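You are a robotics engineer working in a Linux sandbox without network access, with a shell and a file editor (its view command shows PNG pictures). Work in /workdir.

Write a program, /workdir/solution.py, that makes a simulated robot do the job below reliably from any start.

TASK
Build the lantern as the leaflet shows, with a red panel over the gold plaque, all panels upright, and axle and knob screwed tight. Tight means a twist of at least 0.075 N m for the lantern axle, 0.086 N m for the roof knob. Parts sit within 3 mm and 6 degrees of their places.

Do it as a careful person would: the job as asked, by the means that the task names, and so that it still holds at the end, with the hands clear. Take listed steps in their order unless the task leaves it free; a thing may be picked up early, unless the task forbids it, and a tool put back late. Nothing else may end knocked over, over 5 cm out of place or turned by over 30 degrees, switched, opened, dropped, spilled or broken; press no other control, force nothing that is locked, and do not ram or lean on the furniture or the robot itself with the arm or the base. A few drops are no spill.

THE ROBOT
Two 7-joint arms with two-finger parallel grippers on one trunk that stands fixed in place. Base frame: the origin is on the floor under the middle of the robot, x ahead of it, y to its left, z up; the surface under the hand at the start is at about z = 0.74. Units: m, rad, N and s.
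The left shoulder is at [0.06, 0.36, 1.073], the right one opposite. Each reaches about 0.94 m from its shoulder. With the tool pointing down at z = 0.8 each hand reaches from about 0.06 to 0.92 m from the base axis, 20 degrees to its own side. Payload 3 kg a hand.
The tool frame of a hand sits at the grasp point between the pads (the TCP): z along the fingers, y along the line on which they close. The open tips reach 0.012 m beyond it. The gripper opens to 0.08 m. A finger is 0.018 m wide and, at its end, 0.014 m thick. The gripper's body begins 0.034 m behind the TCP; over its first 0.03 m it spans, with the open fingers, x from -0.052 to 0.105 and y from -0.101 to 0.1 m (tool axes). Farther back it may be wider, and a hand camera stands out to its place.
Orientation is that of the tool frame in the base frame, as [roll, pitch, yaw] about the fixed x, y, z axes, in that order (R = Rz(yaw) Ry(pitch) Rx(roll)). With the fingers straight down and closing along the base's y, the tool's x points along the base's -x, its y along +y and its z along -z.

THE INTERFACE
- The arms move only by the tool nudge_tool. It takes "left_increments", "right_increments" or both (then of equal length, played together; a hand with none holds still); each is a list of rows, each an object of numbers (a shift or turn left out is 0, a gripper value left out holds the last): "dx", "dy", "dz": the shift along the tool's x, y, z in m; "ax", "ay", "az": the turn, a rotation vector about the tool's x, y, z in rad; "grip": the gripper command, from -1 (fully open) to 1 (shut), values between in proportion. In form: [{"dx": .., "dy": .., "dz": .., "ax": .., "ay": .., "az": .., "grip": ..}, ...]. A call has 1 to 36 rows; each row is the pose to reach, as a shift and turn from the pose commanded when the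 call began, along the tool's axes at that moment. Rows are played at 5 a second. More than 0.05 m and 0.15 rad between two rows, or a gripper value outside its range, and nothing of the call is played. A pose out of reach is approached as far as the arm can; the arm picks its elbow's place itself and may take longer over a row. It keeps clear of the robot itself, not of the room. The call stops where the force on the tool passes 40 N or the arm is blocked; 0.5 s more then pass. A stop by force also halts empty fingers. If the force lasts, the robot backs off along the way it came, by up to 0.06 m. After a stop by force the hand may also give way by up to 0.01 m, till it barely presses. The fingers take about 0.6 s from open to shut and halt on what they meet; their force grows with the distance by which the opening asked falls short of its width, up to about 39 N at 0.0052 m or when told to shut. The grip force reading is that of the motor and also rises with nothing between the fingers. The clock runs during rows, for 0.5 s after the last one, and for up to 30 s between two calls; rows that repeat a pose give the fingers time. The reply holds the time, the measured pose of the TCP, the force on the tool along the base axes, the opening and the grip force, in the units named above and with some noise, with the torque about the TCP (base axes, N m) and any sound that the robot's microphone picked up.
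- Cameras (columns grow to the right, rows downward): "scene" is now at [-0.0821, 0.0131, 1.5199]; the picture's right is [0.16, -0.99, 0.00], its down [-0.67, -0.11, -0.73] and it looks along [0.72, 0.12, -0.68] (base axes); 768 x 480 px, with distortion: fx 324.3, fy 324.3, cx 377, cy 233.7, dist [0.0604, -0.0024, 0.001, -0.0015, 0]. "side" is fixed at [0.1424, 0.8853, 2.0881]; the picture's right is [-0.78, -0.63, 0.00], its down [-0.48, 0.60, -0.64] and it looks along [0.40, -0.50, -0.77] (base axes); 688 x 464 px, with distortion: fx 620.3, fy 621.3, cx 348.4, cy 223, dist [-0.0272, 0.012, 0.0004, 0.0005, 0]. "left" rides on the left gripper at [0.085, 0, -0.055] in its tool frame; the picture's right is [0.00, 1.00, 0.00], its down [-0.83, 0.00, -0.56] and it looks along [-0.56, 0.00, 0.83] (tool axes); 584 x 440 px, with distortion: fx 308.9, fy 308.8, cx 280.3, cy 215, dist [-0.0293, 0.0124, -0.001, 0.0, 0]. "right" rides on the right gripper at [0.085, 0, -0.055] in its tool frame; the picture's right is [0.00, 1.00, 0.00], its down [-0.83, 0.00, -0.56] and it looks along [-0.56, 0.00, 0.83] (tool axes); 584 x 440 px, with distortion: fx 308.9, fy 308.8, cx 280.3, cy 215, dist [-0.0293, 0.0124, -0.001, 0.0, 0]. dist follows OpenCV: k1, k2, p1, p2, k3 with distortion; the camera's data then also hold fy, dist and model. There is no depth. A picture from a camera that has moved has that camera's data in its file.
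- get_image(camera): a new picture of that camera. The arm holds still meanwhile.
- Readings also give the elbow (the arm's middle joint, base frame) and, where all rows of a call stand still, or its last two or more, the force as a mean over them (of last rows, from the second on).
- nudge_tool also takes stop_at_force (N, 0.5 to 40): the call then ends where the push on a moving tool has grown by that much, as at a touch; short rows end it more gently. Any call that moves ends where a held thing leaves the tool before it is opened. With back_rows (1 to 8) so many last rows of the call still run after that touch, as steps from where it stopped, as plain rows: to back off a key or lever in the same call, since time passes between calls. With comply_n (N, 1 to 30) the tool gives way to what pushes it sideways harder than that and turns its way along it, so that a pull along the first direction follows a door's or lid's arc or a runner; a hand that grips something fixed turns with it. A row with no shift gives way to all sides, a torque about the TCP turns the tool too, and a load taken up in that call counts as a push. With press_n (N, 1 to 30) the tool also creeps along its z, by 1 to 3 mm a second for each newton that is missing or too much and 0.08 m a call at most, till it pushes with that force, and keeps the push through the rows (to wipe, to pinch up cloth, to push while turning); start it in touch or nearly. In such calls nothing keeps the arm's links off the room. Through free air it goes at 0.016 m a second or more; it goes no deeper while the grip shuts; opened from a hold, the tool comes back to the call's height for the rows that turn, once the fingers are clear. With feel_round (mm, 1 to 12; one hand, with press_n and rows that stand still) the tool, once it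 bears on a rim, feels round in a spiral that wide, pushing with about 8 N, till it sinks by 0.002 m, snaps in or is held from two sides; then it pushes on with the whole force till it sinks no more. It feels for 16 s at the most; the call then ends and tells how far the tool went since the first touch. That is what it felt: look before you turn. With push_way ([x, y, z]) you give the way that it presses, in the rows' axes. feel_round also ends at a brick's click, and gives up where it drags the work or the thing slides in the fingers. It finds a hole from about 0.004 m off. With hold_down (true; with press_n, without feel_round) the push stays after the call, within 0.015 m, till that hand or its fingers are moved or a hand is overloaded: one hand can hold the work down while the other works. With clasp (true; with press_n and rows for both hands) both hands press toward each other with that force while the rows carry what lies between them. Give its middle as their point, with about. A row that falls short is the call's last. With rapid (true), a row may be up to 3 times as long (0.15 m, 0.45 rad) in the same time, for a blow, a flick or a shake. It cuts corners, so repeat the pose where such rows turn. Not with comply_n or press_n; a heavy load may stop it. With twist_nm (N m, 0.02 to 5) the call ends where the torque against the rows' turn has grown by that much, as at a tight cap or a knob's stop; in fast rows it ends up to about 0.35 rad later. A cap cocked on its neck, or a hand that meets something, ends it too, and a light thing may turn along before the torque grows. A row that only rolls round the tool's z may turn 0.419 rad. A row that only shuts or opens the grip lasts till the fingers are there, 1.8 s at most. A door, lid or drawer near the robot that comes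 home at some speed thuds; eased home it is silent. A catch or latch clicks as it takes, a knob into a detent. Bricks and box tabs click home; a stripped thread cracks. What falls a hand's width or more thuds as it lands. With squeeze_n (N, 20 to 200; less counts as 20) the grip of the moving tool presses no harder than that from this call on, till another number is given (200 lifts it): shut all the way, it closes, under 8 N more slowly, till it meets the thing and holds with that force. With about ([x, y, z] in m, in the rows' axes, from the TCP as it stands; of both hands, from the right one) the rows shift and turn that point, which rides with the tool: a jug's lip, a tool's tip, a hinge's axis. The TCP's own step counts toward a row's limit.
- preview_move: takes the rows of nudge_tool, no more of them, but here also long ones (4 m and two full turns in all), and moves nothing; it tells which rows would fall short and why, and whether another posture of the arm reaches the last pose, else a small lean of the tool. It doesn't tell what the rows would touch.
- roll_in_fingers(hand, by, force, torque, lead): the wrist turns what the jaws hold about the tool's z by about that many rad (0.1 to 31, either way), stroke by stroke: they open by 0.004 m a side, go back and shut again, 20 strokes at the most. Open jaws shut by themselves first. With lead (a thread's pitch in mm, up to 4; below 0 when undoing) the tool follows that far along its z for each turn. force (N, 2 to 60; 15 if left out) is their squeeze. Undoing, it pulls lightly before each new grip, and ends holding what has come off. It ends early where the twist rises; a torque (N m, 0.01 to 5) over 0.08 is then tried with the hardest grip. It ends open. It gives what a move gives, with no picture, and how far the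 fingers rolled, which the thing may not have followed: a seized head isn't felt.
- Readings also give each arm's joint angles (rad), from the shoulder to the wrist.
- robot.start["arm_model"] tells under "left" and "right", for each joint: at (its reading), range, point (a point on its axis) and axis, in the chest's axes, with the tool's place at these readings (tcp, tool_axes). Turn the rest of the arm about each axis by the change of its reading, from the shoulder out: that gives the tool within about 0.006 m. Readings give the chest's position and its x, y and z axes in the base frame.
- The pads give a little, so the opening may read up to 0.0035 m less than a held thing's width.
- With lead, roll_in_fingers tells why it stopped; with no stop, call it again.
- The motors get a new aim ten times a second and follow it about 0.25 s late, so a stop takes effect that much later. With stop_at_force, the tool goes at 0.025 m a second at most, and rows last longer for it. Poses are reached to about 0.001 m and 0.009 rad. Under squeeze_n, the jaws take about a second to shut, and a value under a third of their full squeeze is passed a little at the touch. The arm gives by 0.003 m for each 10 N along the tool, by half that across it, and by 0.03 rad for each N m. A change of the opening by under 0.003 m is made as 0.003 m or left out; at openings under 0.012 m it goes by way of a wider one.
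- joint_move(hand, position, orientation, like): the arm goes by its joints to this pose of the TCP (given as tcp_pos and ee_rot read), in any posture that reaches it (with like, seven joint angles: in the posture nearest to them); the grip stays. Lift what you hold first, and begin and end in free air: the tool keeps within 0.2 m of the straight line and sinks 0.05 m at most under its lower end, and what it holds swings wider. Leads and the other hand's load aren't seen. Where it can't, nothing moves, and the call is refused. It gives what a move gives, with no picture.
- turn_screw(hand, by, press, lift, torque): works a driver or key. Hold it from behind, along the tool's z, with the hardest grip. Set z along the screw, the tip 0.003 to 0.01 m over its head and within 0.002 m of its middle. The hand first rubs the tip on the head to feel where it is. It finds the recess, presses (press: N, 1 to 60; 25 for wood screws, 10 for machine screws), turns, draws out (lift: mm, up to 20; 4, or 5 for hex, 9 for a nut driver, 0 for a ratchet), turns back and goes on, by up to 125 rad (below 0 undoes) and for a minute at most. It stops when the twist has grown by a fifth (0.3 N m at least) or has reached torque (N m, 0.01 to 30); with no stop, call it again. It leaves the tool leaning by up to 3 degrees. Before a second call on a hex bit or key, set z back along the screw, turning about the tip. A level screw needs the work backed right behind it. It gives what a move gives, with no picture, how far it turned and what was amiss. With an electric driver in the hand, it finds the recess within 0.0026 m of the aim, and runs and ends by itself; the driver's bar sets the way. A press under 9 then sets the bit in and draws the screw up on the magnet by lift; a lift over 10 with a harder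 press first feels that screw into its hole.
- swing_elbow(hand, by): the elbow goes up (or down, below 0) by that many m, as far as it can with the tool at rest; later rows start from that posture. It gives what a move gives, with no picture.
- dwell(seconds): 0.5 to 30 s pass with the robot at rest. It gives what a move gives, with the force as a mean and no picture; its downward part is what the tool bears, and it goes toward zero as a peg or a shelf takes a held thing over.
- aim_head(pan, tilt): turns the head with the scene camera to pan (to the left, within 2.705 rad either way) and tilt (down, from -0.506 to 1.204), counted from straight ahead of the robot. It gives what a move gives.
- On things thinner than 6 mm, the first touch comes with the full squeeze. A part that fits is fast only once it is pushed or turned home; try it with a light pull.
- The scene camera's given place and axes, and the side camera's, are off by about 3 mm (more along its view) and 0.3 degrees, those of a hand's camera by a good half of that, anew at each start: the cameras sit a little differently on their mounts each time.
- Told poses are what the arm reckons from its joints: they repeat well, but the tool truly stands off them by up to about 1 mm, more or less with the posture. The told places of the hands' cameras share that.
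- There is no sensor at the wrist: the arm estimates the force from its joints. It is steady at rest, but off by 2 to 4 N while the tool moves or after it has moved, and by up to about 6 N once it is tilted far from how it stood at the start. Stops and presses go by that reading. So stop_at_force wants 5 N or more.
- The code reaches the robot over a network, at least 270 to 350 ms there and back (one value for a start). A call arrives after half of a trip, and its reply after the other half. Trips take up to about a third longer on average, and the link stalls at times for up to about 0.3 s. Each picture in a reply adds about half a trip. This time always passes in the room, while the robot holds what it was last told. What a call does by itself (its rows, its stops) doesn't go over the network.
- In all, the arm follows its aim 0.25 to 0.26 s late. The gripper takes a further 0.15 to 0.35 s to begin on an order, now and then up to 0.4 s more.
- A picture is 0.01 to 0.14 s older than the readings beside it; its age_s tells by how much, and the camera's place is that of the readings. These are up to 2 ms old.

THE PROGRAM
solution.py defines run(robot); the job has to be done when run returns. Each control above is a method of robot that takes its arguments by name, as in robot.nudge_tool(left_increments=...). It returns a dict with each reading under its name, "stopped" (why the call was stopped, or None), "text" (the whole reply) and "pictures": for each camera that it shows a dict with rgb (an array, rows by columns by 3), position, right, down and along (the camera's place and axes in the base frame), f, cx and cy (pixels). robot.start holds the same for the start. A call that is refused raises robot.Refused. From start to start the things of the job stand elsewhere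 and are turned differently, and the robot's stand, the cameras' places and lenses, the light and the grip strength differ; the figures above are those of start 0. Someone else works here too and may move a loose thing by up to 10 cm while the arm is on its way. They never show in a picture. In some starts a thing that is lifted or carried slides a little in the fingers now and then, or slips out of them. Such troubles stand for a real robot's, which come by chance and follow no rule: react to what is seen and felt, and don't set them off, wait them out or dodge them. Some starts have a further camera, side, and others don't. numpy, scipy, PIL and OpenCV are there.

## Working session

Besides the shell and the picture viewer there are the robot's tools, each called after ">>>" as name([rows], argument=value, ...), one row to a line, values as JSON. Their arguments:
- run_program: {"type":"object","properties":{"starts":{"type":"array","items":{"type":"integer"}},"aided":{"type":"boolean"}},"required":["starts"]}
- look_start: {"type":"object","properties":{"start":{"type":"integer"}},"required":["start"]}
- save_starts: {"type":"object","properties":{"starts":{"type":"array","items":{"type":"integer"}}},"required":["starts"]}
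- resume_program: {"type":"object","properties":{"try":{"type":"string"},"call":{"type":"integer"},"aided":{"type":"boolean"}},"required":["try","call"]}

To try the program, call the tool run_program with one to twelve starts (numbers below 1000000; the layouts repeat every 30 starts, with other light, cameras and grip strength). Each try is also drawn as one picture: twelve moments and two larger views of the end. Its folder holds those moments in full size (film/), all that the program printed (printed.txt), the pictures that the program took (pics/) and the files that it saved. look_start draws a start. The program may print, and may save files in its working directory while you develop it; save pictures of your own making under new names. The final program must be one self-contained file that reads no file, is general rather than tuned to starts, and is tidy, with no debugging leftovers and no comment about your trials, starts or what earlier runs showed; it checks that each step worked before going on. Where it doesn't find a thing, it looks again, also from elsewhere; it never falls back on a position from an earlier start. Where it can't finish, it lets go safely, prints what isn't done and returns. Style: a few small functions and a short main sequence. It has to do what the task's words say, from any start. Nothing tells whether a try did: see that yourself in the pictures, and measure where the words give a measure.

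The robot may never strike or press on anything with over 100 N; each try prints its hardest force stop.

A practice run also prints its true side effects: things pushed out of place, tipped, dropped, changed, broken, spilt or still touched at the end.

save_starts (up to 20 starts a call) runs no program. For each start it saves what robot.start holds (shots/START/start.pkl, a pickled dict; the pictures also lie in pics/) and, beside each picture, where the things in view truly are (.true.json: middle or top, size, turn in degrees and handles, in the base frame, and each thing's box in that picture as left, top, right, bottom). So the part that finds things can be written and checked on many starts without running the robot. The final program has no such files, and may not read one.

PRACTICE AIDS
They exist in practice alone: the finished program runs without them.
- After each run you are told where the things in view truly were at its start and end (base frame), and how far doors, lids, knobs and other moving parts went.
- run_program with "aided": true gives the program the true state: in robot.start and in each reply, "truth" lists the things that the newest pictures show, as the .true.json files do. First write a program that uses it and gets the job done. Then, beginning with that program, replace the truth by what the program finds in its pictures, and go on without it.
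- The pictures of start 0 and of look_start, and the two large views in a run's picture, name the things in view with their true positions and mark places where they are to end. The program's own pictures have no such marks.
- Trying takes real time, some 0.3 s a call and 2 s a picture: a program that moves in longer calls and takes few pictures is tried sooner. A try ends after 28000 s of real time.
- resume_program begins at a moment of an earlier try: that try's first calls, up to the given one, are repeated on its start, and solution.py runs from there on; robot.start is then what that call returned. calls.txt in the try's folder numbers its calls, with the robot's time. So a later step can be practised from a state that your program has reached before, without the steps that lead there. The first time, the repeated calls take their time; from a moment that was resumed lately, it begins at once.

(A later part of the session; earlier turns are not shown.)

View /workdir/tmp/a.png

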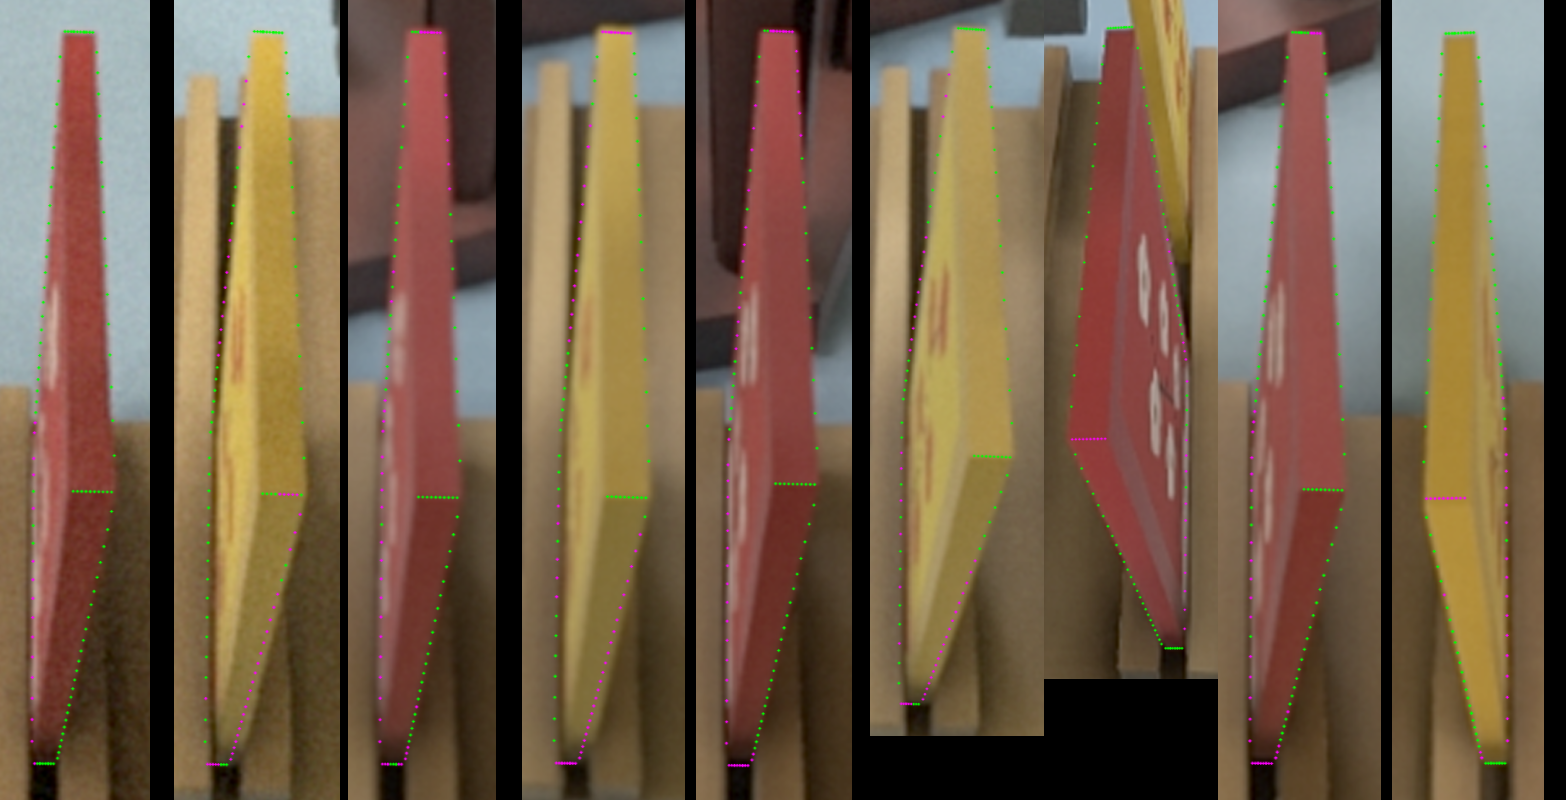

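```bash
cd /workdir && wc -l src/*.py && cat src/a_head.py src/c_view.py src/d_models.py
```

```text
  116 src/a_head.py
  104 src/c_view.py
  158 src/d_models.py
  146 src/e_search.py
  185 src/f_hand.py
  195 src/g_scene.py
  251 src/h_look.py
  279 src/i_handle.py
  139 src/j_steps.py
   84 src/k_main.py
  105 src/z_dev.py
 1762 total
"""Builds the stall lantern: axle, lamp, drum, posts, red and yellow panels, roof, knob."""
import copy
from contextlib import suppress
from functools import partial

import cv2
import numpy as np
from scipy.spatial.transform import Rotation

X, Y, Z = np.eye(3)
PI = np.pi


class Trouble(Exception):
    """A step can't be finished."""


class OutOfReach(Trouble):
    """No hand gets at a thing."""


def turn(vector):
    return Rotation.from_rotvec(vector).as_matrix()


def rotvec(matrix):
    return Rotation.from_matrix(matrix).as_rotvec()


def squared(axes):
    """These axes, free of rounding errors."""
    return turn(rotvec(axes))


def heading(angle):
    angle = np.asarray(angle, float)
    return np.stack([np.cos(angle), np.sin(angle), 0 * angle], -1)


def bearing(vector):
    return np.arctan2(vector[1], vector[0])


def wrap(angle, period=2 * PI):
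    return (angle + period / 2) % period - period / 2


def norm(vector):
    return np.linalg.norm(vector, axis=-1)


def unit(vector):
    return vector / np.maximum(norm(vector), 1e-9)[..., None]


def at(point, z):
    return np.array([point[0], point[1], z])


class Pose:
    """A place p and axes R."""

    def __init__(self, p, R=np.eye(3)):
        self.p, self.R = np.array(p, float), R

    def __matmul__(self, other):
        if isinstance(other, Pose):
            return Pose(self @ other.p, self.R @ other.R)
        return np.asarray(other) @ self.R.T + self.p

    def inverse(self):
        return Pose(-self.p @ self.R, self.R.T)

    def shifted(self, vector):
        return Pose(self.p + vector, self.R)

    @property
    def yaw(self):
        return bearing(self.R[:, 0])


class Grip(Pose):
    """The tool's pose in a part's frame, the width that the fingers meet there, and the grip's drawback."""

    def __init__(self, p, R, width, cost=0):
        super().__init__(p, R)
        self.width, self.cost, self.opening = width, cost, min(width + 0.018, 0.08)


def standing(point, yaw=0.0):
    return Pose(point, turn(yaw * Z))


def down(yaw, lean=0.0):
    """Axes of a tool that points down; at yaw 0 its camera is on the robot's side, and lean raises the camera."""
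    return turn(yaw * Z) @ turn((PI + lean) * Y)


def tilt(axes):
    """The shortest turn that takes a tool from pointing down to these axes' z."""
    return unit(np.cross(axes[:, 2], Z)) * np.arccos(np.clip(-axes[2, 2], -1, 1))


def between(first, last, part):
    return Pose(first.p + part * (last.p - first.p), first.R @ turn(part * rotvec(first.R.T @ last.R)))


TABLE = 0.74
SIXTHS = np.arange(6) * PI / 3
ROUND = np.arange(24) * PI / 12
SOCKET = 0.0855  # from the middle of the base
LEAD = 0.0015  # of both threads
FREE_AIR = 1.2
AXLE_TOP = 0.2095  # over the table, as are all heights on the lantern


# ---------------------------------------------------------------- pictures

GAMMA = 2.3


class View:
    """A picture with its camera; its colours are logarithms of the light, so shade is an offset."""

    def __init__(self, picture, shift=(0, 0, 0)):
        axes = np.array([picture[k] for k in ("right", "down", "along")]).T
        self.camera = Pose(picture["position"], squared(axes)) @ Pose(shift)
        self.focal = np.array([picture["f"], picture.get("fy", picture["f"])])
        self.centre = np.array([picture["cx"], picture["cy"]])
        self.dist = picture.get("dist", np.zeros(5))
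        self.light = cv2.GaussianBlur((picture["rgb"].astype(np.float32) + 12) ** GAMMA, (0, 0), 0.7)
        self.colour = np.log(self.light) / GAMMA
        self.free = np.ones(self.colour.shape[:2], np.float32)

    def project(self, points):
        local = self.camera.inverse() @ points
        xy = np.clip(local[..., :2] / np.maximum(local[..., 2:], 1e-3), -1.6, 1.6)
        x, y, r2 = xy[..., 0], xy[..., 1], (xy ** 2).sum(-1)
        k1, k2, p1, p2, k3 = self.dist
        xy = xy * (1 + r2 * (k1 + r2 * (k2 + r2 * k3)))[..., None]
        xy += np.stack([2 * p1 * x * y + p2 * (r2 + 2 * x * x), p1 * (r2 + 2 * y * y) + 2 * p2 * x * y], -1)
        return xy * self.focal + self.centre

    def without(self, *bodies):
        """The same view, less what these convex bodies cover."""
        other = copy.copy(self)
        other.free = self.free.copy()
        for points in bodies:
            cv2.fillConvexPoly(other.free, cv2.convexHull(self.project(points).round().astype(np.int32)), 0)
        return other


def sample(image, pixels):
    pixels = pixels.astype(np.float32)
    return cv2.remap(image, pixels[..., 0], pixels[..., 1], cv2.INTER_LINEAR)


def find_edges(view, points, tangents, contrast, reach):
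    """For points on a model's edges: the normal in the picture, the edge's offset along it, its strength.

    contrast weighs the three colours so that they rise toward the right of the tangent; zeros take any edge.
    """
    pixels = view.project(points)
    along = unit(view.project(points + 1e-4 * tangents) - pixels)
    normal = along[:, ::-1] * [-1, 1]
    steps = np.arange(-reach - 1.5, reach + 1.6, 0.5)
    line = pixels[:, None] + steps[:, None] * normal[:, None]
    light = 1 + sum(sample(view.light, line + side * along[:, None]) for side in (-1, 0, 1))
    rise = np.log(light[:, 4:] / light[:, :-4]) / (2 * GAMMA)
    rise = np.where(contrast.any(1)[:, None], np.einsum("nsc,nc->ns", rise, contrast), norm(rise) / 1.7)
    peak = (rise[:, 1:-1] >= rise[:, :-2]) & (rise[:, 1:-1] >= rise[:, 2:])
    merit = peak * np.sqrt(rise[:, 1:-1].clip(0)) * np.exp(-0.5 * (steps[3:-3] / reach) ** 2)
    best, rows = merit.argmax(1) + 1, np.arange(len(points))
    strength = np.clip(rise[rows, best] / 0.06 - 0.3, 0, 1) * (merit.max(1) > 0)
    slope = (light[:, 4:] - light[:, :-4]) / light[rows, best + 2][:, None]  # blur is even in light, not in its logarithm
    slope = np.einsum("nsc,nc->ns", slope, slope[rows, best])
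    best = np.where(abs(np.arange(1, slope.shape[1] - 1) - best[:, None]) < 4, slope[:, 1:-1], -1).argmax(1) + 1
    before, top, after = (slope[rows, best + k] for k in (-1, 0, 1))
    between = np.clip(0.25 * (before - after) / np.minimum(before - 2 * top + after, -1e-9), -0.5, 0.5)
    seen = sample(view.free, line[:, [0, len(steps) // 2, -1]]).min(1) > 0.99
    return normal, steps[2:-2][best] + between, strength * seen, seen


def fit(views, shape, pose, spread, frame=None, start=0, reaches=(12, 8, 5, 3, 2, 2)):
    """Moves a thing till its shape's edges lie on the pictures' edges; gives its pose and the share that do.

    spread is how far it may shift along and turn about the axes of frame.
    """
    frame = Pose(frame.p, squared(frame.R)) if frame else Pose(pose.p)
    inner, spread, value = frame.inverse() @ pose, np.array(spread, float), np.zeros(6) + start

    def moved(x):
        return frame @ Pose(x[:3] * spread[:3], turn(x[3:] * spread[3:])) @ inner

    for reach in reaches:
        now, near = moved(value), [moved(value + step) for step in np.eye(6) / 100]
        rows, hits, count = [], 0, 0
        for view in views:
            points, tangents, contrast = map(np.concatenate, zip(*shape(now.inverse() @ view.camera.p)))
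            normal, gap, weight, seen = find_edges(view, now @ points, tangents @ now.R.T, contrast, reach)
            slopes = (view.project(np.array([other @ points for other in near])) - view.project(now @ points)) * 100
            rows.append(np.c_[(slopes * normal).sum(2).T, gap, weight])
            hits, count = hits + weight[abs(gap) < 1.2].sum(), count + seen.sum()
        rows = np.vstack(rows)
        slopes, gap, weight, step = rows[:, :6], rows[:, 6], rows[:, 7], np.zeros(6)
        for scale in (0.6, 0.4, 0.25, 0.2):
            trust = weight / (1 + ((gap - slopes @ step) / (scale * reach)) ** 2) ** 2 / 2
            step = np.linalg.solve((slopes.T * trust) @ slopes + np.eye(6), (slopes.T * trust) @ gap - value)
        value = value + step
    return moved(value), hits / max(count, 0.4 * len(rows))


def best_fit(views, shape, pose, spread, frame=None):
    """The best of fits begun all over the spread."""
    starts = [np.zeros(6)] + [s * step for step, size in zip(np.eye(6), spread) for s in (1, -1) if size]
    tries = [fit(views, shape, pose, spread, frame, start) for start in starts]
    found, _ = max(tries, key=lambda result: result[1])
    return max(tries[0], fit(views, shape, found, spread, frame, reaches=(3, 2, 2)), key=lambda result: result[1])


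# ---------------------------------------------------------------- shapes: the edges that a camera at eye sees

LIGHTER, BLUER, REDDER, ANY = np.ones(3) / 3, np.array([-0.6, 0, 0.6]), np.array([0.6, -0.6, 0]), np.zeros(3)
GOLDEN = np.array([0, 0.6, -0.6])


def edge(first, last, count, contrast=ANY):
    """Samples of a straight edge: points, tangents and contrast."""
    first, last = np.array(first, float), np.array(last, float)
    points = first + ((np.arange(count) + 1) / (count + 1))[:, None] * (last - first)
    return points, np.tile(unit(last - first), (count, 1)), np.tile(contrast, (count, 1))


def arc(radius, z, count, contrast=ANY, first=0.0, last=2 * PI):
    """Samples of a level circle; seen from above, contrast rises outward."""
    angle = first + (np.arange(count) + 0.5) / count * (last - first)
    return radius * heading(angle) + z * Z, heading(angle + PI / 2), np.tile(contrast, (count, 1))


def ring(radius, z, sides=16, first=0.0):
    return radius * heading(first + np.arange(sides) * 2 * PI / sides) + z * Z


def outline(corners, count, contrast=ANY):
    return [edge(a, b, count, contrast) for a, b in zip(corners, np.roll(corners, -1, 0))]


def half_seen(eye, radius):
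    return np.arccos(min(radius / norm(eye[:2]), 1))


def flanks(eye, radius, low, high, count, contrast=ANY):
    """The two outlines of an upright cylinder."""
    left, right = (radius * heading(bearing(eye) + s * half_seen(eye, radius)) for s in (-1, 1))
    return [edge(left + high * Z, left + low * Z, count, contrast), edge(right + low * Z, right + high * Z, count, contrast)]


def near_rim(eye, radius, z, count, contrast=ANY):
    return arc(radius, z, count, contrast, bearing(eye) - half_seen(eye, radius), bearing(eye) + half_seen(eye, radius))


def far_rim(eye, radius, z, count, contrast=ANY):
    return arc(radius, z, count, contrast, bearing(eye) + half_seen(eye, radius), bearing(eye) - half_seen(eye, radius) + 2 * PI)


def silhouette(eye, points, spacing, contrast):
    """The outline of the convex body that these points span."""
    ahead = unit(points.mean(0) - eye)
    right = unit(np.cross(ahead, (0.3, 0.5, 0.8)))
    rays = points - eye
    flat = np.c_[rays @ right, rays @ np.cross(ahead, right)] / (rays @ ahead)[:, None]
    corners = points[cv2.convexHull(flat.astype(np.float32), clockwise=True, returnPoints=False)[:, 0]]
    return [edge(a, b, 1 + int(norm(b - a) / spacing), contrast) for a, b in zip(corners, np.roll(corners, -1, 0))]


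def box(x, y, low, high):
    return np.array([(a * x, b * y, z) for z in (low, high) for a, b in ((1, 1), (-1, 1), (-1, -1), (1, -1))])


def base_shape(eye):
    parts = [side for a in SIXTHS for side in outline(ring(0.0112, 0.022, 3, a) + SOCKET * heading(a), 3, LIGHTER)]
    tops, rims, feet = (outline(ring(0.1106, z, 6), 16, contrast) for z, contrast in ((0.022, BLUER), (0.022, ANY), (-0.001, BLUER)))
    for k, outward in enumerate(heading(SIXTHS + PI / 6)):
        facing = (eye @ outward - 0.0958) / eye[2]
        edges = [tops[k]] if facing < 0 else [rims[k]] + [feet[k]] * int(facing > 0.22)
        parts += edges if k else [[samples[[0, 1, 2, -3, -2, -1]] for samples in side] for side in edges]  # beside the plaque
    return parts


def axle_shape(eye):
    shoulder = [arc(0.0068, 0.041, 6, ANY, bearing(eye) + first, bearing(eye) + first + 0.75) for first in (1.6, -2.35)]
    shoulder.append(arc(0.0039, 0.0433, 14, LIGHTER, bearing(eye) - 1, bearing(eye) + 1))
    chamfer = [edge(at(0.0029 * side, 0.1875), at(0.0037 * side, 0.184), 4) for side in heading(bearing(eye) + np.array([PI, -PI]) / 2)]
    return shoulder + chamfer + flanks(eye, 0.0068, 0.012, 0.04, 4) + flanks(eye, 0.0039, 0.045, 0.185, 16) + [far_rim(eye, 0.0029, 0.1875, 14)]


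def lamp_shape(eye):
    return flanks(eye, 0.027, 0, 0.02, 5) + [near_rim(eye, 0.027, 0, 16), far_rim(eye, 0.027, 0.02, 20),
                                             near_rim(eye, 0.027, 0.02, 10), arc(0.0077, 0.02, 12, LIGHTER)]


def drum_shape(eye):
    bands = [near_rim(eye, 0.0287, z, 14, s * GOLDEN) for z, s in ((0, -1), (0.0058, 1), (0.0645, -1), (0.07, 1))]
    return bands + flanks(eye, 0.0287, 0.005, 0.064, 10) + [far_rim(eye, 0.0287, 0.07, 14)]


def post_shape(eye):
    parts = flanks(eye, 0.0118, 0.014, 0.13, 24, LIGHTER) + [near_rim(eye, 0.0118, 0.0133, 8, LIGHTER)]
    from_above = eye[2] > 0.139 + 0.2 * norm(eye[:2])
    for groove in SIXTHS[::2]:
        ends, inner = (groove + 0.45, groove + 1.644), 0.0055 * heading(groove + PI / 3) + 0.139 * Z
        if from_above:
            parts += [arc(0.0109, 0.139, 5, ANY, *ends)] + [edge(inner, at(0.0109 * heading(a), 0.139), 3) for a in ends]
        for s in (1, -1):
            lip = 0.0118 * heading(groove + s * 0.27)
            if unit(eye[:2]) @ unit(lip[:2]) > 0.4:
                parts.append(edge(lip + 0.014 * Z, lip + 0.127 * Z, 12, s * LIGHTER))
    if not from_above:
        tenon = np.vstack([ring(0.0066, 0, 3), ring(0.0098, 0.002, 3), ring(0.0098, 0.012, 3)])
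        parts += silhouette(eye, tenon, 0.0015, ANY) + flanks(eye, 0.0118, 0.128, 0.138, 8, LIGHTER)
    return parts


def panel_shape(eye, contrast):
    """Seen edge on, only three short edges tell where a panel is along its width; they get many samples."""
    x, y = np.sign(eye[0]) * np.array([0.0375, 0.0025])
    ends = [edge((-x, y, 0.123), (-x, -y, 0.123), 10, contrast), edge((x, -y, 0), (x, y, 0), 8, contrast), edge((x, -y, 0.123), (x, y, 0.123), 10)]
    edge_on = abs(eye[1]) < 0.04 < abs(eye[0]) and eye[2] > 0.123
    return silhouette(eye, box(0.0375, 0.0025, 0, 0.123), 0.005, contrast) + (ends if edge_on else [])


def panel_top_shape(eye):
    return [edge((-0.03, y, 0.123), (0.03, y, 0.123), 20) for y in (-0.0025, 0.0025)]


def roof_shape(eye):
    ribs = [edge(at(0.025 * heading(a), 0.0344) + side, at(0.1 * heading(a), 0.0171) + side, 8, s * LIGHTER)
            for a in SIXTHS for s in (1, -1) for side in [s * 0.0009 * heading(a + PI / 2)]]
    return ribs + outline(ring(0.112, 0.0125, 6), 12, -REDDER) + [arc(0.0046, 0.0548, 10, LIGHTER), arc(0.015, 0.0548, 20)]


KNOB_BODY = np.vstack([ring(r, z, 24) for r, z in ((0.0122, 0), (0.0122, 0.0206), (0.0085, 0.0278), (0.0024, 0.033))])


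def knob_shape(eye):
    return silhouette(eye, KNOB_BODY, 0.004, -GOLDEN)


def block_shape(eye):
    return outline(box(0.056, 0.1335, 0.02, 0.02)[:4], 20, BLUER)


def comb_shape(eye):
    return silhouette(eye, box(0.1, 0.069, 0, 0.008), 0.008, BLUER)


def tip_shape(eye, low):
    """The axle from this height up."""
    return flanks(eye, 0.0039, low, 0.185, 16) + [arc(0.0031, 0.1873, 12)] + [near_rim(eye, 0.0039, 0.17, 14, -LIGHTER)] * (low < 0.17)


def group(*members):
    """One shape made of several, each given with its pose."""
    return lambda eye: [(pose @ points, tangents @ pose.R.T, contrast) for shape, pose in members
                        for points, tangents, contrast in shape(pose.inverse() @ eye)]


def pads_shape(eye):
    """The dark pads of the open fingers, in the tool frame."""
    parts = []
    for s in (1, -1):
        parts += [edge((0.0085, s * 0.0495, 0.0096), (0.0085, s * 0.0495, -0.0058), 16, -s * LIGHTER),
                  edge((0.0085, s * 0.0481, -0.0058), (-0.0081, s * 0.0481, -0.0058), 14, -s * LIGHTER),
                  edge((0.0085, s * 0.042, 0.0096), (0.0085, s * 0.0495, 0.0096), 8, -s * LIGHTER),
                  edge((-0.0081, s * 0.0481, -0.0058), (-0.0081, s * 0.042, -0.0058), 8, -s * LIGHTER)]
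    return parts
```

```bash
cd /workdir && cat src/e_search.py src/f_hand.py
```

```text
# ---------------------------------------------------------------- finding things by their colours

# red less green, blue less green and green, all counted from the table's colour, and how much each varies
COLOURS = dict(table=((0, 0, -0.15), (0.055, 0.055, 0.22)), white=((0.16, -0.13, 0.25), (0.06, 0.06, 0.25)),
               wood=((0.55, -0.21, -1.35), (0.19, 0.11, 0.55)), red=((1.15, -0.2, -1.1), (0.27, 0.12, 0.6)),
               tan=((0.36, -0.47, -0.45), (0.09, 0.09, 0.45)), gold=((0.36, -0.92, -0.4), (0.14, 0.22, 0.55)),
               teal=((-0.4, -0.2, -0.6), (0.16, 0.12, 0.5)))
CELL = 0.004
GRID = np.stack(np.meshgrid(np.arange(0.3, 1.25, CELL), np.arange(-0.85, 0.85, CELL), [0], indexing="ij"), -1)[:, :, 0]


def classify(view):
    """For each of the colours, the pixels that have it."""
    pixels = view.project(GRID[50:175:2, 30:-30:2] + TABLE * Z)
    seen = sample(view.colour, pixels)[sample(view.free, pixels) > 0.99]
    blue = seen @ BLUER
    red, green, blue = cv2.split(view.colour - np.median(seen[blue > np.percentile(blue, 90) - 0.12], 0).astype(np.float32))
    tone = np.dstack([red - green, blue - green, green])
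    gaps = np.array([norm((tone - middle) / spread) for middle, spread in COLOURS.values()])
    return {name: ((gap <= gaps.min(0)) & (gap < 3.5)) * view.free for name, gap in zip(COLOURS, gaps)}


class Map:
    """What colours several views give to the points over the table."""

    def __init__(self, views):
        self.views, self.classes, self.layers = views, [classify(view) for view in views], {}

    def hide(self, bodies):
        self.views, self.layers = [view.without(*bodies) for view in self.views], {}

    def look_up(self, colour, points):
        """For each view, whether the points show the colour, and its say in that."""
        pixels = [view.project(points) for view in self.views]
        say = [sample(view.free, p) / (0.05 + norm(points - view.camera.p) ** 2) for view, p in zip(self.views, pixels)]
        return np.array([sample(classes[colour], p) for classes, p in zip(self.classes, pixels)]), np.array(say)

    def share(self, colour, points):
        shows, say = self.look_up(colour, points)
        return (shows * say).sum(0) / (say.sum(0) + 0.05)

    def layer(self, colour, z):
        if (colour, z) not in self.layers:
            self.layers[colour, z] = np.pad(self.share(colour, GRID + z * Z), 80).astype(np.float32)
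        return self.layers[colour, z]

    def search(self, probes, yaws, allowed=1):
        """The pose on the table at which the probes (colour, points, weight) agree best, and how well."""
        best, (rows, columns) = (-1, None), GRID.shape[:2]
        for yaw in yaws:
            score = np.zeros((rows, columns), np.float32)
            for colour, points, weight in probes:
                cells = ((standing((0, 0, 0), yaw) @ points)[:, :2] / CELL).round().astype(int) + 80
                for (i, j), z in zip(cells, points[:, 2]):
                    score += self.layer(colour, TABLE + z)[i:i + rows, j:j + columns] * np.float32(weight / len(points))
            score = cv2.GaussianBlur(score, (0, 0), 0.8) * allowed
            if score.max() > best[0]:
                best = score.max(), standing(GRID.reshape(-1, 3)[score.argmax()] + TABLE * Z, yaw)
        return best[1], best[0]


def lattice(xs, ys, zs):
    return np.array([(x, y, z) for x in xs for y in ys for z in zs], float)


def rim(x, y, z):
    return np.array([(a * x, b * y, z) for a in np.linspace(-1, 1, 5) for b in np.linspace(-1, 1, 5) if max(abs(a), abs(b)) == 1])


def hexagon(radius, z):
    return np.vstack([ring(radius, z, 6), ring(radius * 0.866, z, 6, PI / 6)])


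POST_SLOTS = lattice((-0.033, 0.033), (-0.0425, 0.0325, 0.1075), [0.008])
AXLE_SLOT = np.array([-0.0225, -0.1075, 0.02])
RED_SLOTS, YELLOW_SLOTS = (lattice([x], (-0.052, 0, 0.052), [0.008]) for x in (-0.055, 0.055))
CIRCLE, SIXTH = np.arange(72) * PI / 36, np.arange(12) * PI / 36
LOOKS = dict(  # probes, the yaws to try, the least agreement
    base=([("wood", np.vstack([hexagon(0.1, 0.02), hexagon(0.06, 0.02)]), 0.6), ("table", hexagon(0.13, 0.02), 0.4)], SIXTH, 0.7),
    roof=([("red", np.vstack([ring(0.088, 0.02, 6, PI / 6), ring(0.098, 0.02, 6, 0.12), ring(0.05, 0.02, 6, PI / 6)]), 0.6),
           ("table", hexagon(0.128, 0.02), 0.4)], SIXTH, 0.6),
    block=([("tan", rim(0.048, 0.125, 0.02), 0.57), ("table", rim(0.068, 0.146, 0.02), 0.43)], CIRCLE, 0.65),
    comb=([("tan", rim(0.094, 0.062, 0.02), 0.4), ("table", rim(0.115, 0.085, 0.02), 0.6)], CIRCLE, 0.5),
    leaflet=([("white", np.vstack([lattice([z / 2], np.linspace(-0.2, 0.2, 9), [z]) for z in (0.02, 0.125)]), 0.4),
              ("table", lattice([-0.02], np.linspace(-0.2, 0.2, 9), [0]), 0.3),
              ("table", lattice((0.02, 0.05), (-0.25, 0.25), [0]), 0.3)], np.arange(-2, 3) * PI / 36, 0.5),
    drum=([("teal", ring(0.022, 0.035, 8), 0.4), ("gold", ring(0.017, 0.07, 12), 0.3), ("teal", ring(0.02, 0.07, 12), 0.3)], [0], 0.35),
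    lamp=([("white", ring(0.019, 0.02, 12), 0.6), ("table", ring(0.042, 0.02, 12), 0.4)], [0], 0.68),
    knob=([("gold", ring(0.005, 0.02, 6), 0.6), ("table", ring(0.028, 0.02, 12), 0.4)], [0], 0.6))


def plain_mark(colour, chart, pose):
    """A panel is plain at its top and has a wavy band at its foot."""
    return chart.share(colour, (pose @ lattice(np.linspace(-0.024, 0.024, 9), [0], [0.111]))[None]).mean()


def vanes_mark(chart, pose):
    """The drum has vanes at its top and is plain at its foot."""
    shows, say = chart.look_up("teal", (pose @ ring(0.017, 0.07))[None])
    facing = [(pose.inverse() @ view.camera.p)[2] > 0.09 for view in chart.views]
    return 2 * ((0.55 - shows) * say)[facing].sum() / (say.sum() + 0.05)


def blotches(view, colour):
    """The pixels of a colour with the print that it encloses; steel, which mirrors the table, shows as thin lines."""
    classes = classify(view)
    if colour == "steel":
        grey = (45 * view.colour.mean(2)).astype(np.uint8)
        thin = cv2.absdiff(grey, cv2.medianBlur(grey, 2 * int(4 / (view.camera.p[2] - TABLE)) + 1)) > 3
        return thin * view.free * (sum(classes[name] for name in ("wood", "tan", "gold")) == 0)
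    shows = classes[colour].astype(np.uint8)
    return cv2.drawContours(shows, cv2.findContours(shows, cv2.RETR_EXTERNAL, cv2.CHAIN_APPROX_SIMPLE)[0], -1, 1, -1)


def covered(clues, pixels):
    """The sum of the clues within the outline of these pixels."""
    corners = cv2.convexHull(pixels.round().astype(np.int32))
    low, high = corners.min((0, 1)).clip(0), corners.max((0, 1)).clip(0) + 1
    patch = clues[low[1]:high[1], low[0]:high[0]]
    return patch[cv2.fillConvexPoly(np.zeros(patch.shape, np.uint8), corners - low, 1) > 0].sum() if patch.size else 0


def hunt(views, clues, part, places):
    """The pose near one of these places at which a part's outline covers the most clues, by random trial."""
    dice, points = np.random.default_rng(0), np.vstack(part.bodies) - part.middle

    def score(p, turns):
        bodies = p[:, None] + points @ turns.transpose(0, 2, 1)
        shows = [[covered(clue, pixels) for pixels in view.project(bodies)] for view, clue in zip(views, clues)]
        float_height = bodies[..., 2].min(1) - TABLE
        return [view.camera.p[2] - TABLE for view in views] @ np.array(shows) - 1e3 * np.maximum(float_height, -100 * float_height)
    turns = turn(dice.uniform(0, 2 * PI, (2000, 1)) * Z) @ turn(PI / 2 * np.array([X, Y, X, 0 * Z] * 500))
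    p = places[dice.integers(len(places), size=2000)] + dice.normal(0, 0.015, (2000, 3))
    p[:, 2] = TABLE - (points @ turns.transpose(0, 2, 1))[..., 2].min(1) + dice.exponential(0.01, 2000)
    scores = score(p, turns)
    for size, count in zip(np.geomspace(1, 0.05, 30), np.geomspace(60, 4, 30).astype(int)):
        parents = np.argsort(-scores)[:count].repeat(400 // count)
        jumps = dice.normal(0, size, (len(parents), 6)) * dice.uniform(0.1, 1, (len(parents), 1))
        jumps[::400 // count] = 0
        p, turns = p[parents] + 0.012 * jumps[:, :3], turn(0.3 * jumps[:, 3:]) @ turns[parents]
        scores = score(p, turns)
        best = scores.reshape(count, -1).argmax(1) + 400 // count * np.arange(count)
        p, turns, scores = p[best], turns[best], scores[best]
    return Pose(p[scores.argmax()], turns[scores.argmax()]) @ Pose(-part.middle)


# ---------------------------------------------------------------- a hand

def finger(opening, side):
    corners = ((0.009, 0, 0.012), (0.009, 0.014, 0.012), (0.011, 0, -0.036), (0.011, 0.028, -0.036))
    return np.array([(s * x, side * (opening / 2 + y), z) for s in (1, -1) for x, y, z in corners])


BALL = np.vstack([ring(np.sin(a), -np.cos(a), 1 + int(20 * np.sin(a))) for a in np.linspace(0, 1.8, 7)])
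GRIPPER = np.vstack([lattice(np.linspace(-0.02, 0.02, 4), np.linspace(-0.1, 0.1, 16), [-0.036]),
                     lattice((-0.03, 0.03), np.linspace(-0.1, 0.1, 14), (-0.055, -0.08, -0.11)),
                     lattice((-0.052, -0.04), (-0.016, 0, 0.016), (-0.046, -0.066, -0.086)),
                     [(x, y, z) for y in (-0.0125, 0, 0.0125) for x, z in
                      ((0.09, -0.052), (0.107, -0.072), (0.073, -0.063), (0.058, -0.075), (0.043, -0.085))]])


class Hand:
    def __init__(self, robot, name):
        self.robot, self.name, self.side = robot, name, 1 if name == "left" else -1
        self.shoulder = np.array([0.06, 0.36 * self.side, 1.073])
        self.aside = Pose((0.42, 0.5 * self.side, 1.12), down(0))
        self.held = self.hold = self.grip = None  # the part in the fingers, its pose in the tool frame, the grip on it
        self.read(robot.start)
        self.aim, self.failed_aims = self.pose, []
        view = View(robot.start["pictures"][name])
        self.mount = self.pose.inverse() @ view.camera
        pads, _ = best_fit([view], pads_shape, self.pose, [0.003] * 3 + [0] * 3, self.pose)
        self.camera_error = (self.pose.p - pads.p) @ view.camera.R

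    def read(self, reply):
        self.pose = Pose(reply[self.name + "_tcp_pos"], Rotation.from_euler("xyz", reply[self.name + "_ee_rot"]).as_matrix())
        self.opening = reply[self.name + "_opening"]
        self.angles = list(reply[self.name + "_joint angles"])
        return reply

    def look(self):
        picture = self.robot.get_image(camera=self.name)["pictures"][self.name]
        self.pose = View(picture).camera @ self.mount.inverse()
        return View(picture, self.camera_error)

    @property
    def bodies(self):
        """The fingers, the gripper's body and the camera, in the tool frame."""
        return [finger(self.opening, 1), finger(self.opening, -1),
                box(0.025, 0.1, -0.036, -0.15), box(0.052, 0.04, -0.046, -0.2), box(0.054, 0.014, -0.05, -0.09) + 0.054 * X]

    def hiding(self):
        """The bodies that ride in front of the hand's camera."""
        return [self.pose @ body for body in self.bodies[:2] + ([self.hold @ b for b in self.held.bodies] if self.held else [])]

    def twist(self, tool, near=None):
        """How far the wrist is turned at this pose of the tool."""
        near = -self.side * PI / 4 if near is None else near
        return near + wrap(bearing(tool.R[:, 1]) - PI / 2 - bearing(tool.p - self.shoulder) - near)

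    def joints(self, tool):
        """The places of the last two joints."""
        last = tool @ (0, 0, -0.207)
        outward = np.cross(np.cross(tool.R[:, 2], last - self.shoulder), tool.R[:, 2])
        return last, last - 0.088 * unit(outward)

    def stretch(self, tool):
        return norm(self.joints(tool)[1] - self.shoulder)

    def bend(self, tool):
        """The sine of the wrist's bend toward the robot; it bends only a little the other way."""
        line = self.joints(tool)[1] - self.shoulder
        upper, fore, length = 0.3266, 0.3928, norm(line)
        pitch = np.arccos(line[2] / length) + np.arccos(min((length ** 2 + fore ** 2 - upper ** 2) / (2 * length * fore), 1)) + 0.212
        return tool.R[:, 2] @ (np.cos(pitch) * heading(bearing(line)) - np.sin(pitch) * Z)

    def wrist(self, tool):
        """Points on the underside of the wrist."""
        last, before = self.joints(tool)
        forearm = before + 0.09 * unit(self.shoulder + 0.3 * Z - before)
        balls = (tool @ (0, 0, -0.14), 0.05), (last, 0.062), (before, 0.068), (forearm, 0.068)
        return np.vstack([middle + radius * BALL for middle, radius in balls])

    def body(self, tool, opening):
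        """Points on the underside of the gripper and the wrist."""
        fingers = np.vstack([finger(opening, side) for side in (1, -1)])
        fingers = np.vstack([fingers, (fingers + np.roll(fingers, 2, 0))[2::4] / 2, (fingers[1::4] + fingers[3::4]) / 2])
        return np.vstack([tool @ fingers, tool @ GRIPPER, self.wrist(tool)])

    def failure(self, what):
        """Notes that the last aim was a bad one."""
        self.failed_aims.append(self.aim)
        return Trouble(f"the {self.name} hand {what}")

    def nudge(self, rows, **options):
        reply = self.read(self.robot.nudge_tool(**{self.name + "_increments": rows}, **options))
        stopped = reply["stopped"] or ""
        if self.held and (self.opening < self.grip.width / 2 or "left the tool" in stopped):
            raise Trouble(f"the {self.held.name} has slipped out of the fingers")
        if stopped and not ("press_n" in options or "stop_at_force" in options and "changed by" in stopped):
            raise self.failure(stopped)
        return stopped

    def move(self, *poses, opening=None, pace=0.045, **options):
        """Goes through these poses of the tool; tells why it stopped short, if it did."""
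        poses, grip = list(poses), {} if opening is None else {"grip": float(1 - min(opening, 0.08) / 0.04)}
        self.aim = poses[-1]
        for _ in range(6):
            rows, last = [], self.pose
            while poses and len(rows) < 35:
                count = int(max(norm(poses[0].p - last.p) / pace, norm(rotvec(last.R.T @ poses[0].R)) / 0.135)) + 1
                last = between(last, poses[0], 1 / count)
                step = self.pose.inverse() @ last
                rows.append(dict(zip(("dx", "dy", "dz", "ax", "ay", "az"), np.r_[step.p, rotvec(step.R)].tolist()), **grip))
                if count == 1:
                    poses.pop(0)
                if norm(rotvec(step.R)) > 2.9:
                    break
            stopped = self.nudge(rows, **options)
            if stopped or not poses:
                return stopped
        raise self.failure("doesn't get on")

    def touch(self, goal, force=6):
        """Creeps toward goal; tells if it met something."""
        return self.move(goal, pace=0.0013, stop_at_force=force)

    def way_to(self, goal, count, detour=0.0):
        """Poses from here to goal, with the wrist turning within its range; detour bends the way to one side."""
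        swing = (self.twist(goal) + bearing(goal.p - self.shoulder)
                 - self.twist(self.pose, self.side * self.angles[6]) - bearing(self.pose.p - self.shoulder))
        way, first, last = goal.p - self.pose.p, tilt(self.pose.R), tilt(goal.R)
        return [Pose(self.pose.p + part * way + np.sin(PI * part) * detour * np.cross(Z, way),
                     turn(first + part * (last - first)) @ turn(part * swing * Z) @ turn(-first) @ self.pose.R)
                for part in np.linspace(0, 1, count)]

    def is_at(self, goal):
        return norm(self.pose.p - goal.p) < 0.015 and norm(rotvec(self.pose.R.T @ goal.R)) < 0.1

    def swing_over(self, goal):
        """Rises to free air and goes by the joints to an easy posture over goal."""
        start, end = (self.within_reach(Pose(at(pose.p, max(pose.p[2], FREE_AIR)), pose.R)) for pose in (self.pose, goal))
        self.move(start)
        easy = [-self.side * bearing(goal.p - self.shoulder), 0, 0, 1.8, 0, 1.1, self.side * self.twist(goal)]
        with suppress(self.robot.Refused):
            self.read(self.robot.joint_move(hand=self.name, position=end.p.tolist(), like=[float(angle) for angle in easy],
                                            orientation=Rotation.from_matrix(end.R).as_euler("xyz").tolist()))

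    def follow(self, way, goal, cramp=2.2, **options):
        """Rises to the way, follows it and goes down to goal; an arm that sticks or winds up beyond cramp is unwound."""
        way = [self.within_reach(pose) for pose in way]
        clear = [self.pose.shifted(0.025 * Z)] if way[0].p[2] > self.pose.p[2] + 0.03 else []
        self.move(*clear, *way, goal, **options)
        if not self.is_at(goal) or max(map(abs, self.angles[0:5:2])) > cramp:
            self.swing_over(goal)
            self.move(way[-1], way[-1], goal, **options)
        if not self.is_at(goal):
            raise self.failure(f"doesn't reach {goal.p.round(2)}")

    def travel(self, goal, height, **options):
        self.follow([Pose(at(pose.p, max(height, pose.p[2])), pose.R) for pose in self.way_to(goal, 4)], goal, **options)

    def go_aside(self):
        self.travel(self.aside, self.aside.p[2], cramp=1)

    def within_reach(self, tool):
        while self.stretch(tool) > 0.714:
            tool = tool.shifted(0.002 * unit(at(self.shoulder - tool.p, 0)))
        return tool

    def settle(self, tool, slack, point=(0, 0, 0)):
        """Brings a point of the tool frame to just where this pose puts it; small steps come out best from above."""
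        for _ in range(7):
            error = tool @ point - self.pose @ point
            if norm(error) > 0.004 or norm(rotvec(self.pose.R.T @ tool.R)) > 0.015:
                self.move(tool)
            elif norm(error * (1, 1, 0.2)) > slack:
                self.move(self.pose.shifted(0.7 * error + 0.004 * Z), self.pose.shifted(0.7 * error))

    def open(self, opening):
        self.held = None
        self.nudge([{"grip": float(1 - min(opening, 0.08) / 0.04)}])

    def shut(self, force=200):
        self.nudge([{"grip": 1.0}], squeeze_n=force)

    def carrying(self, pose):
        """The pose of the tool that has the held part at this pose."""
        return pose @ self.hold.inverse()
```

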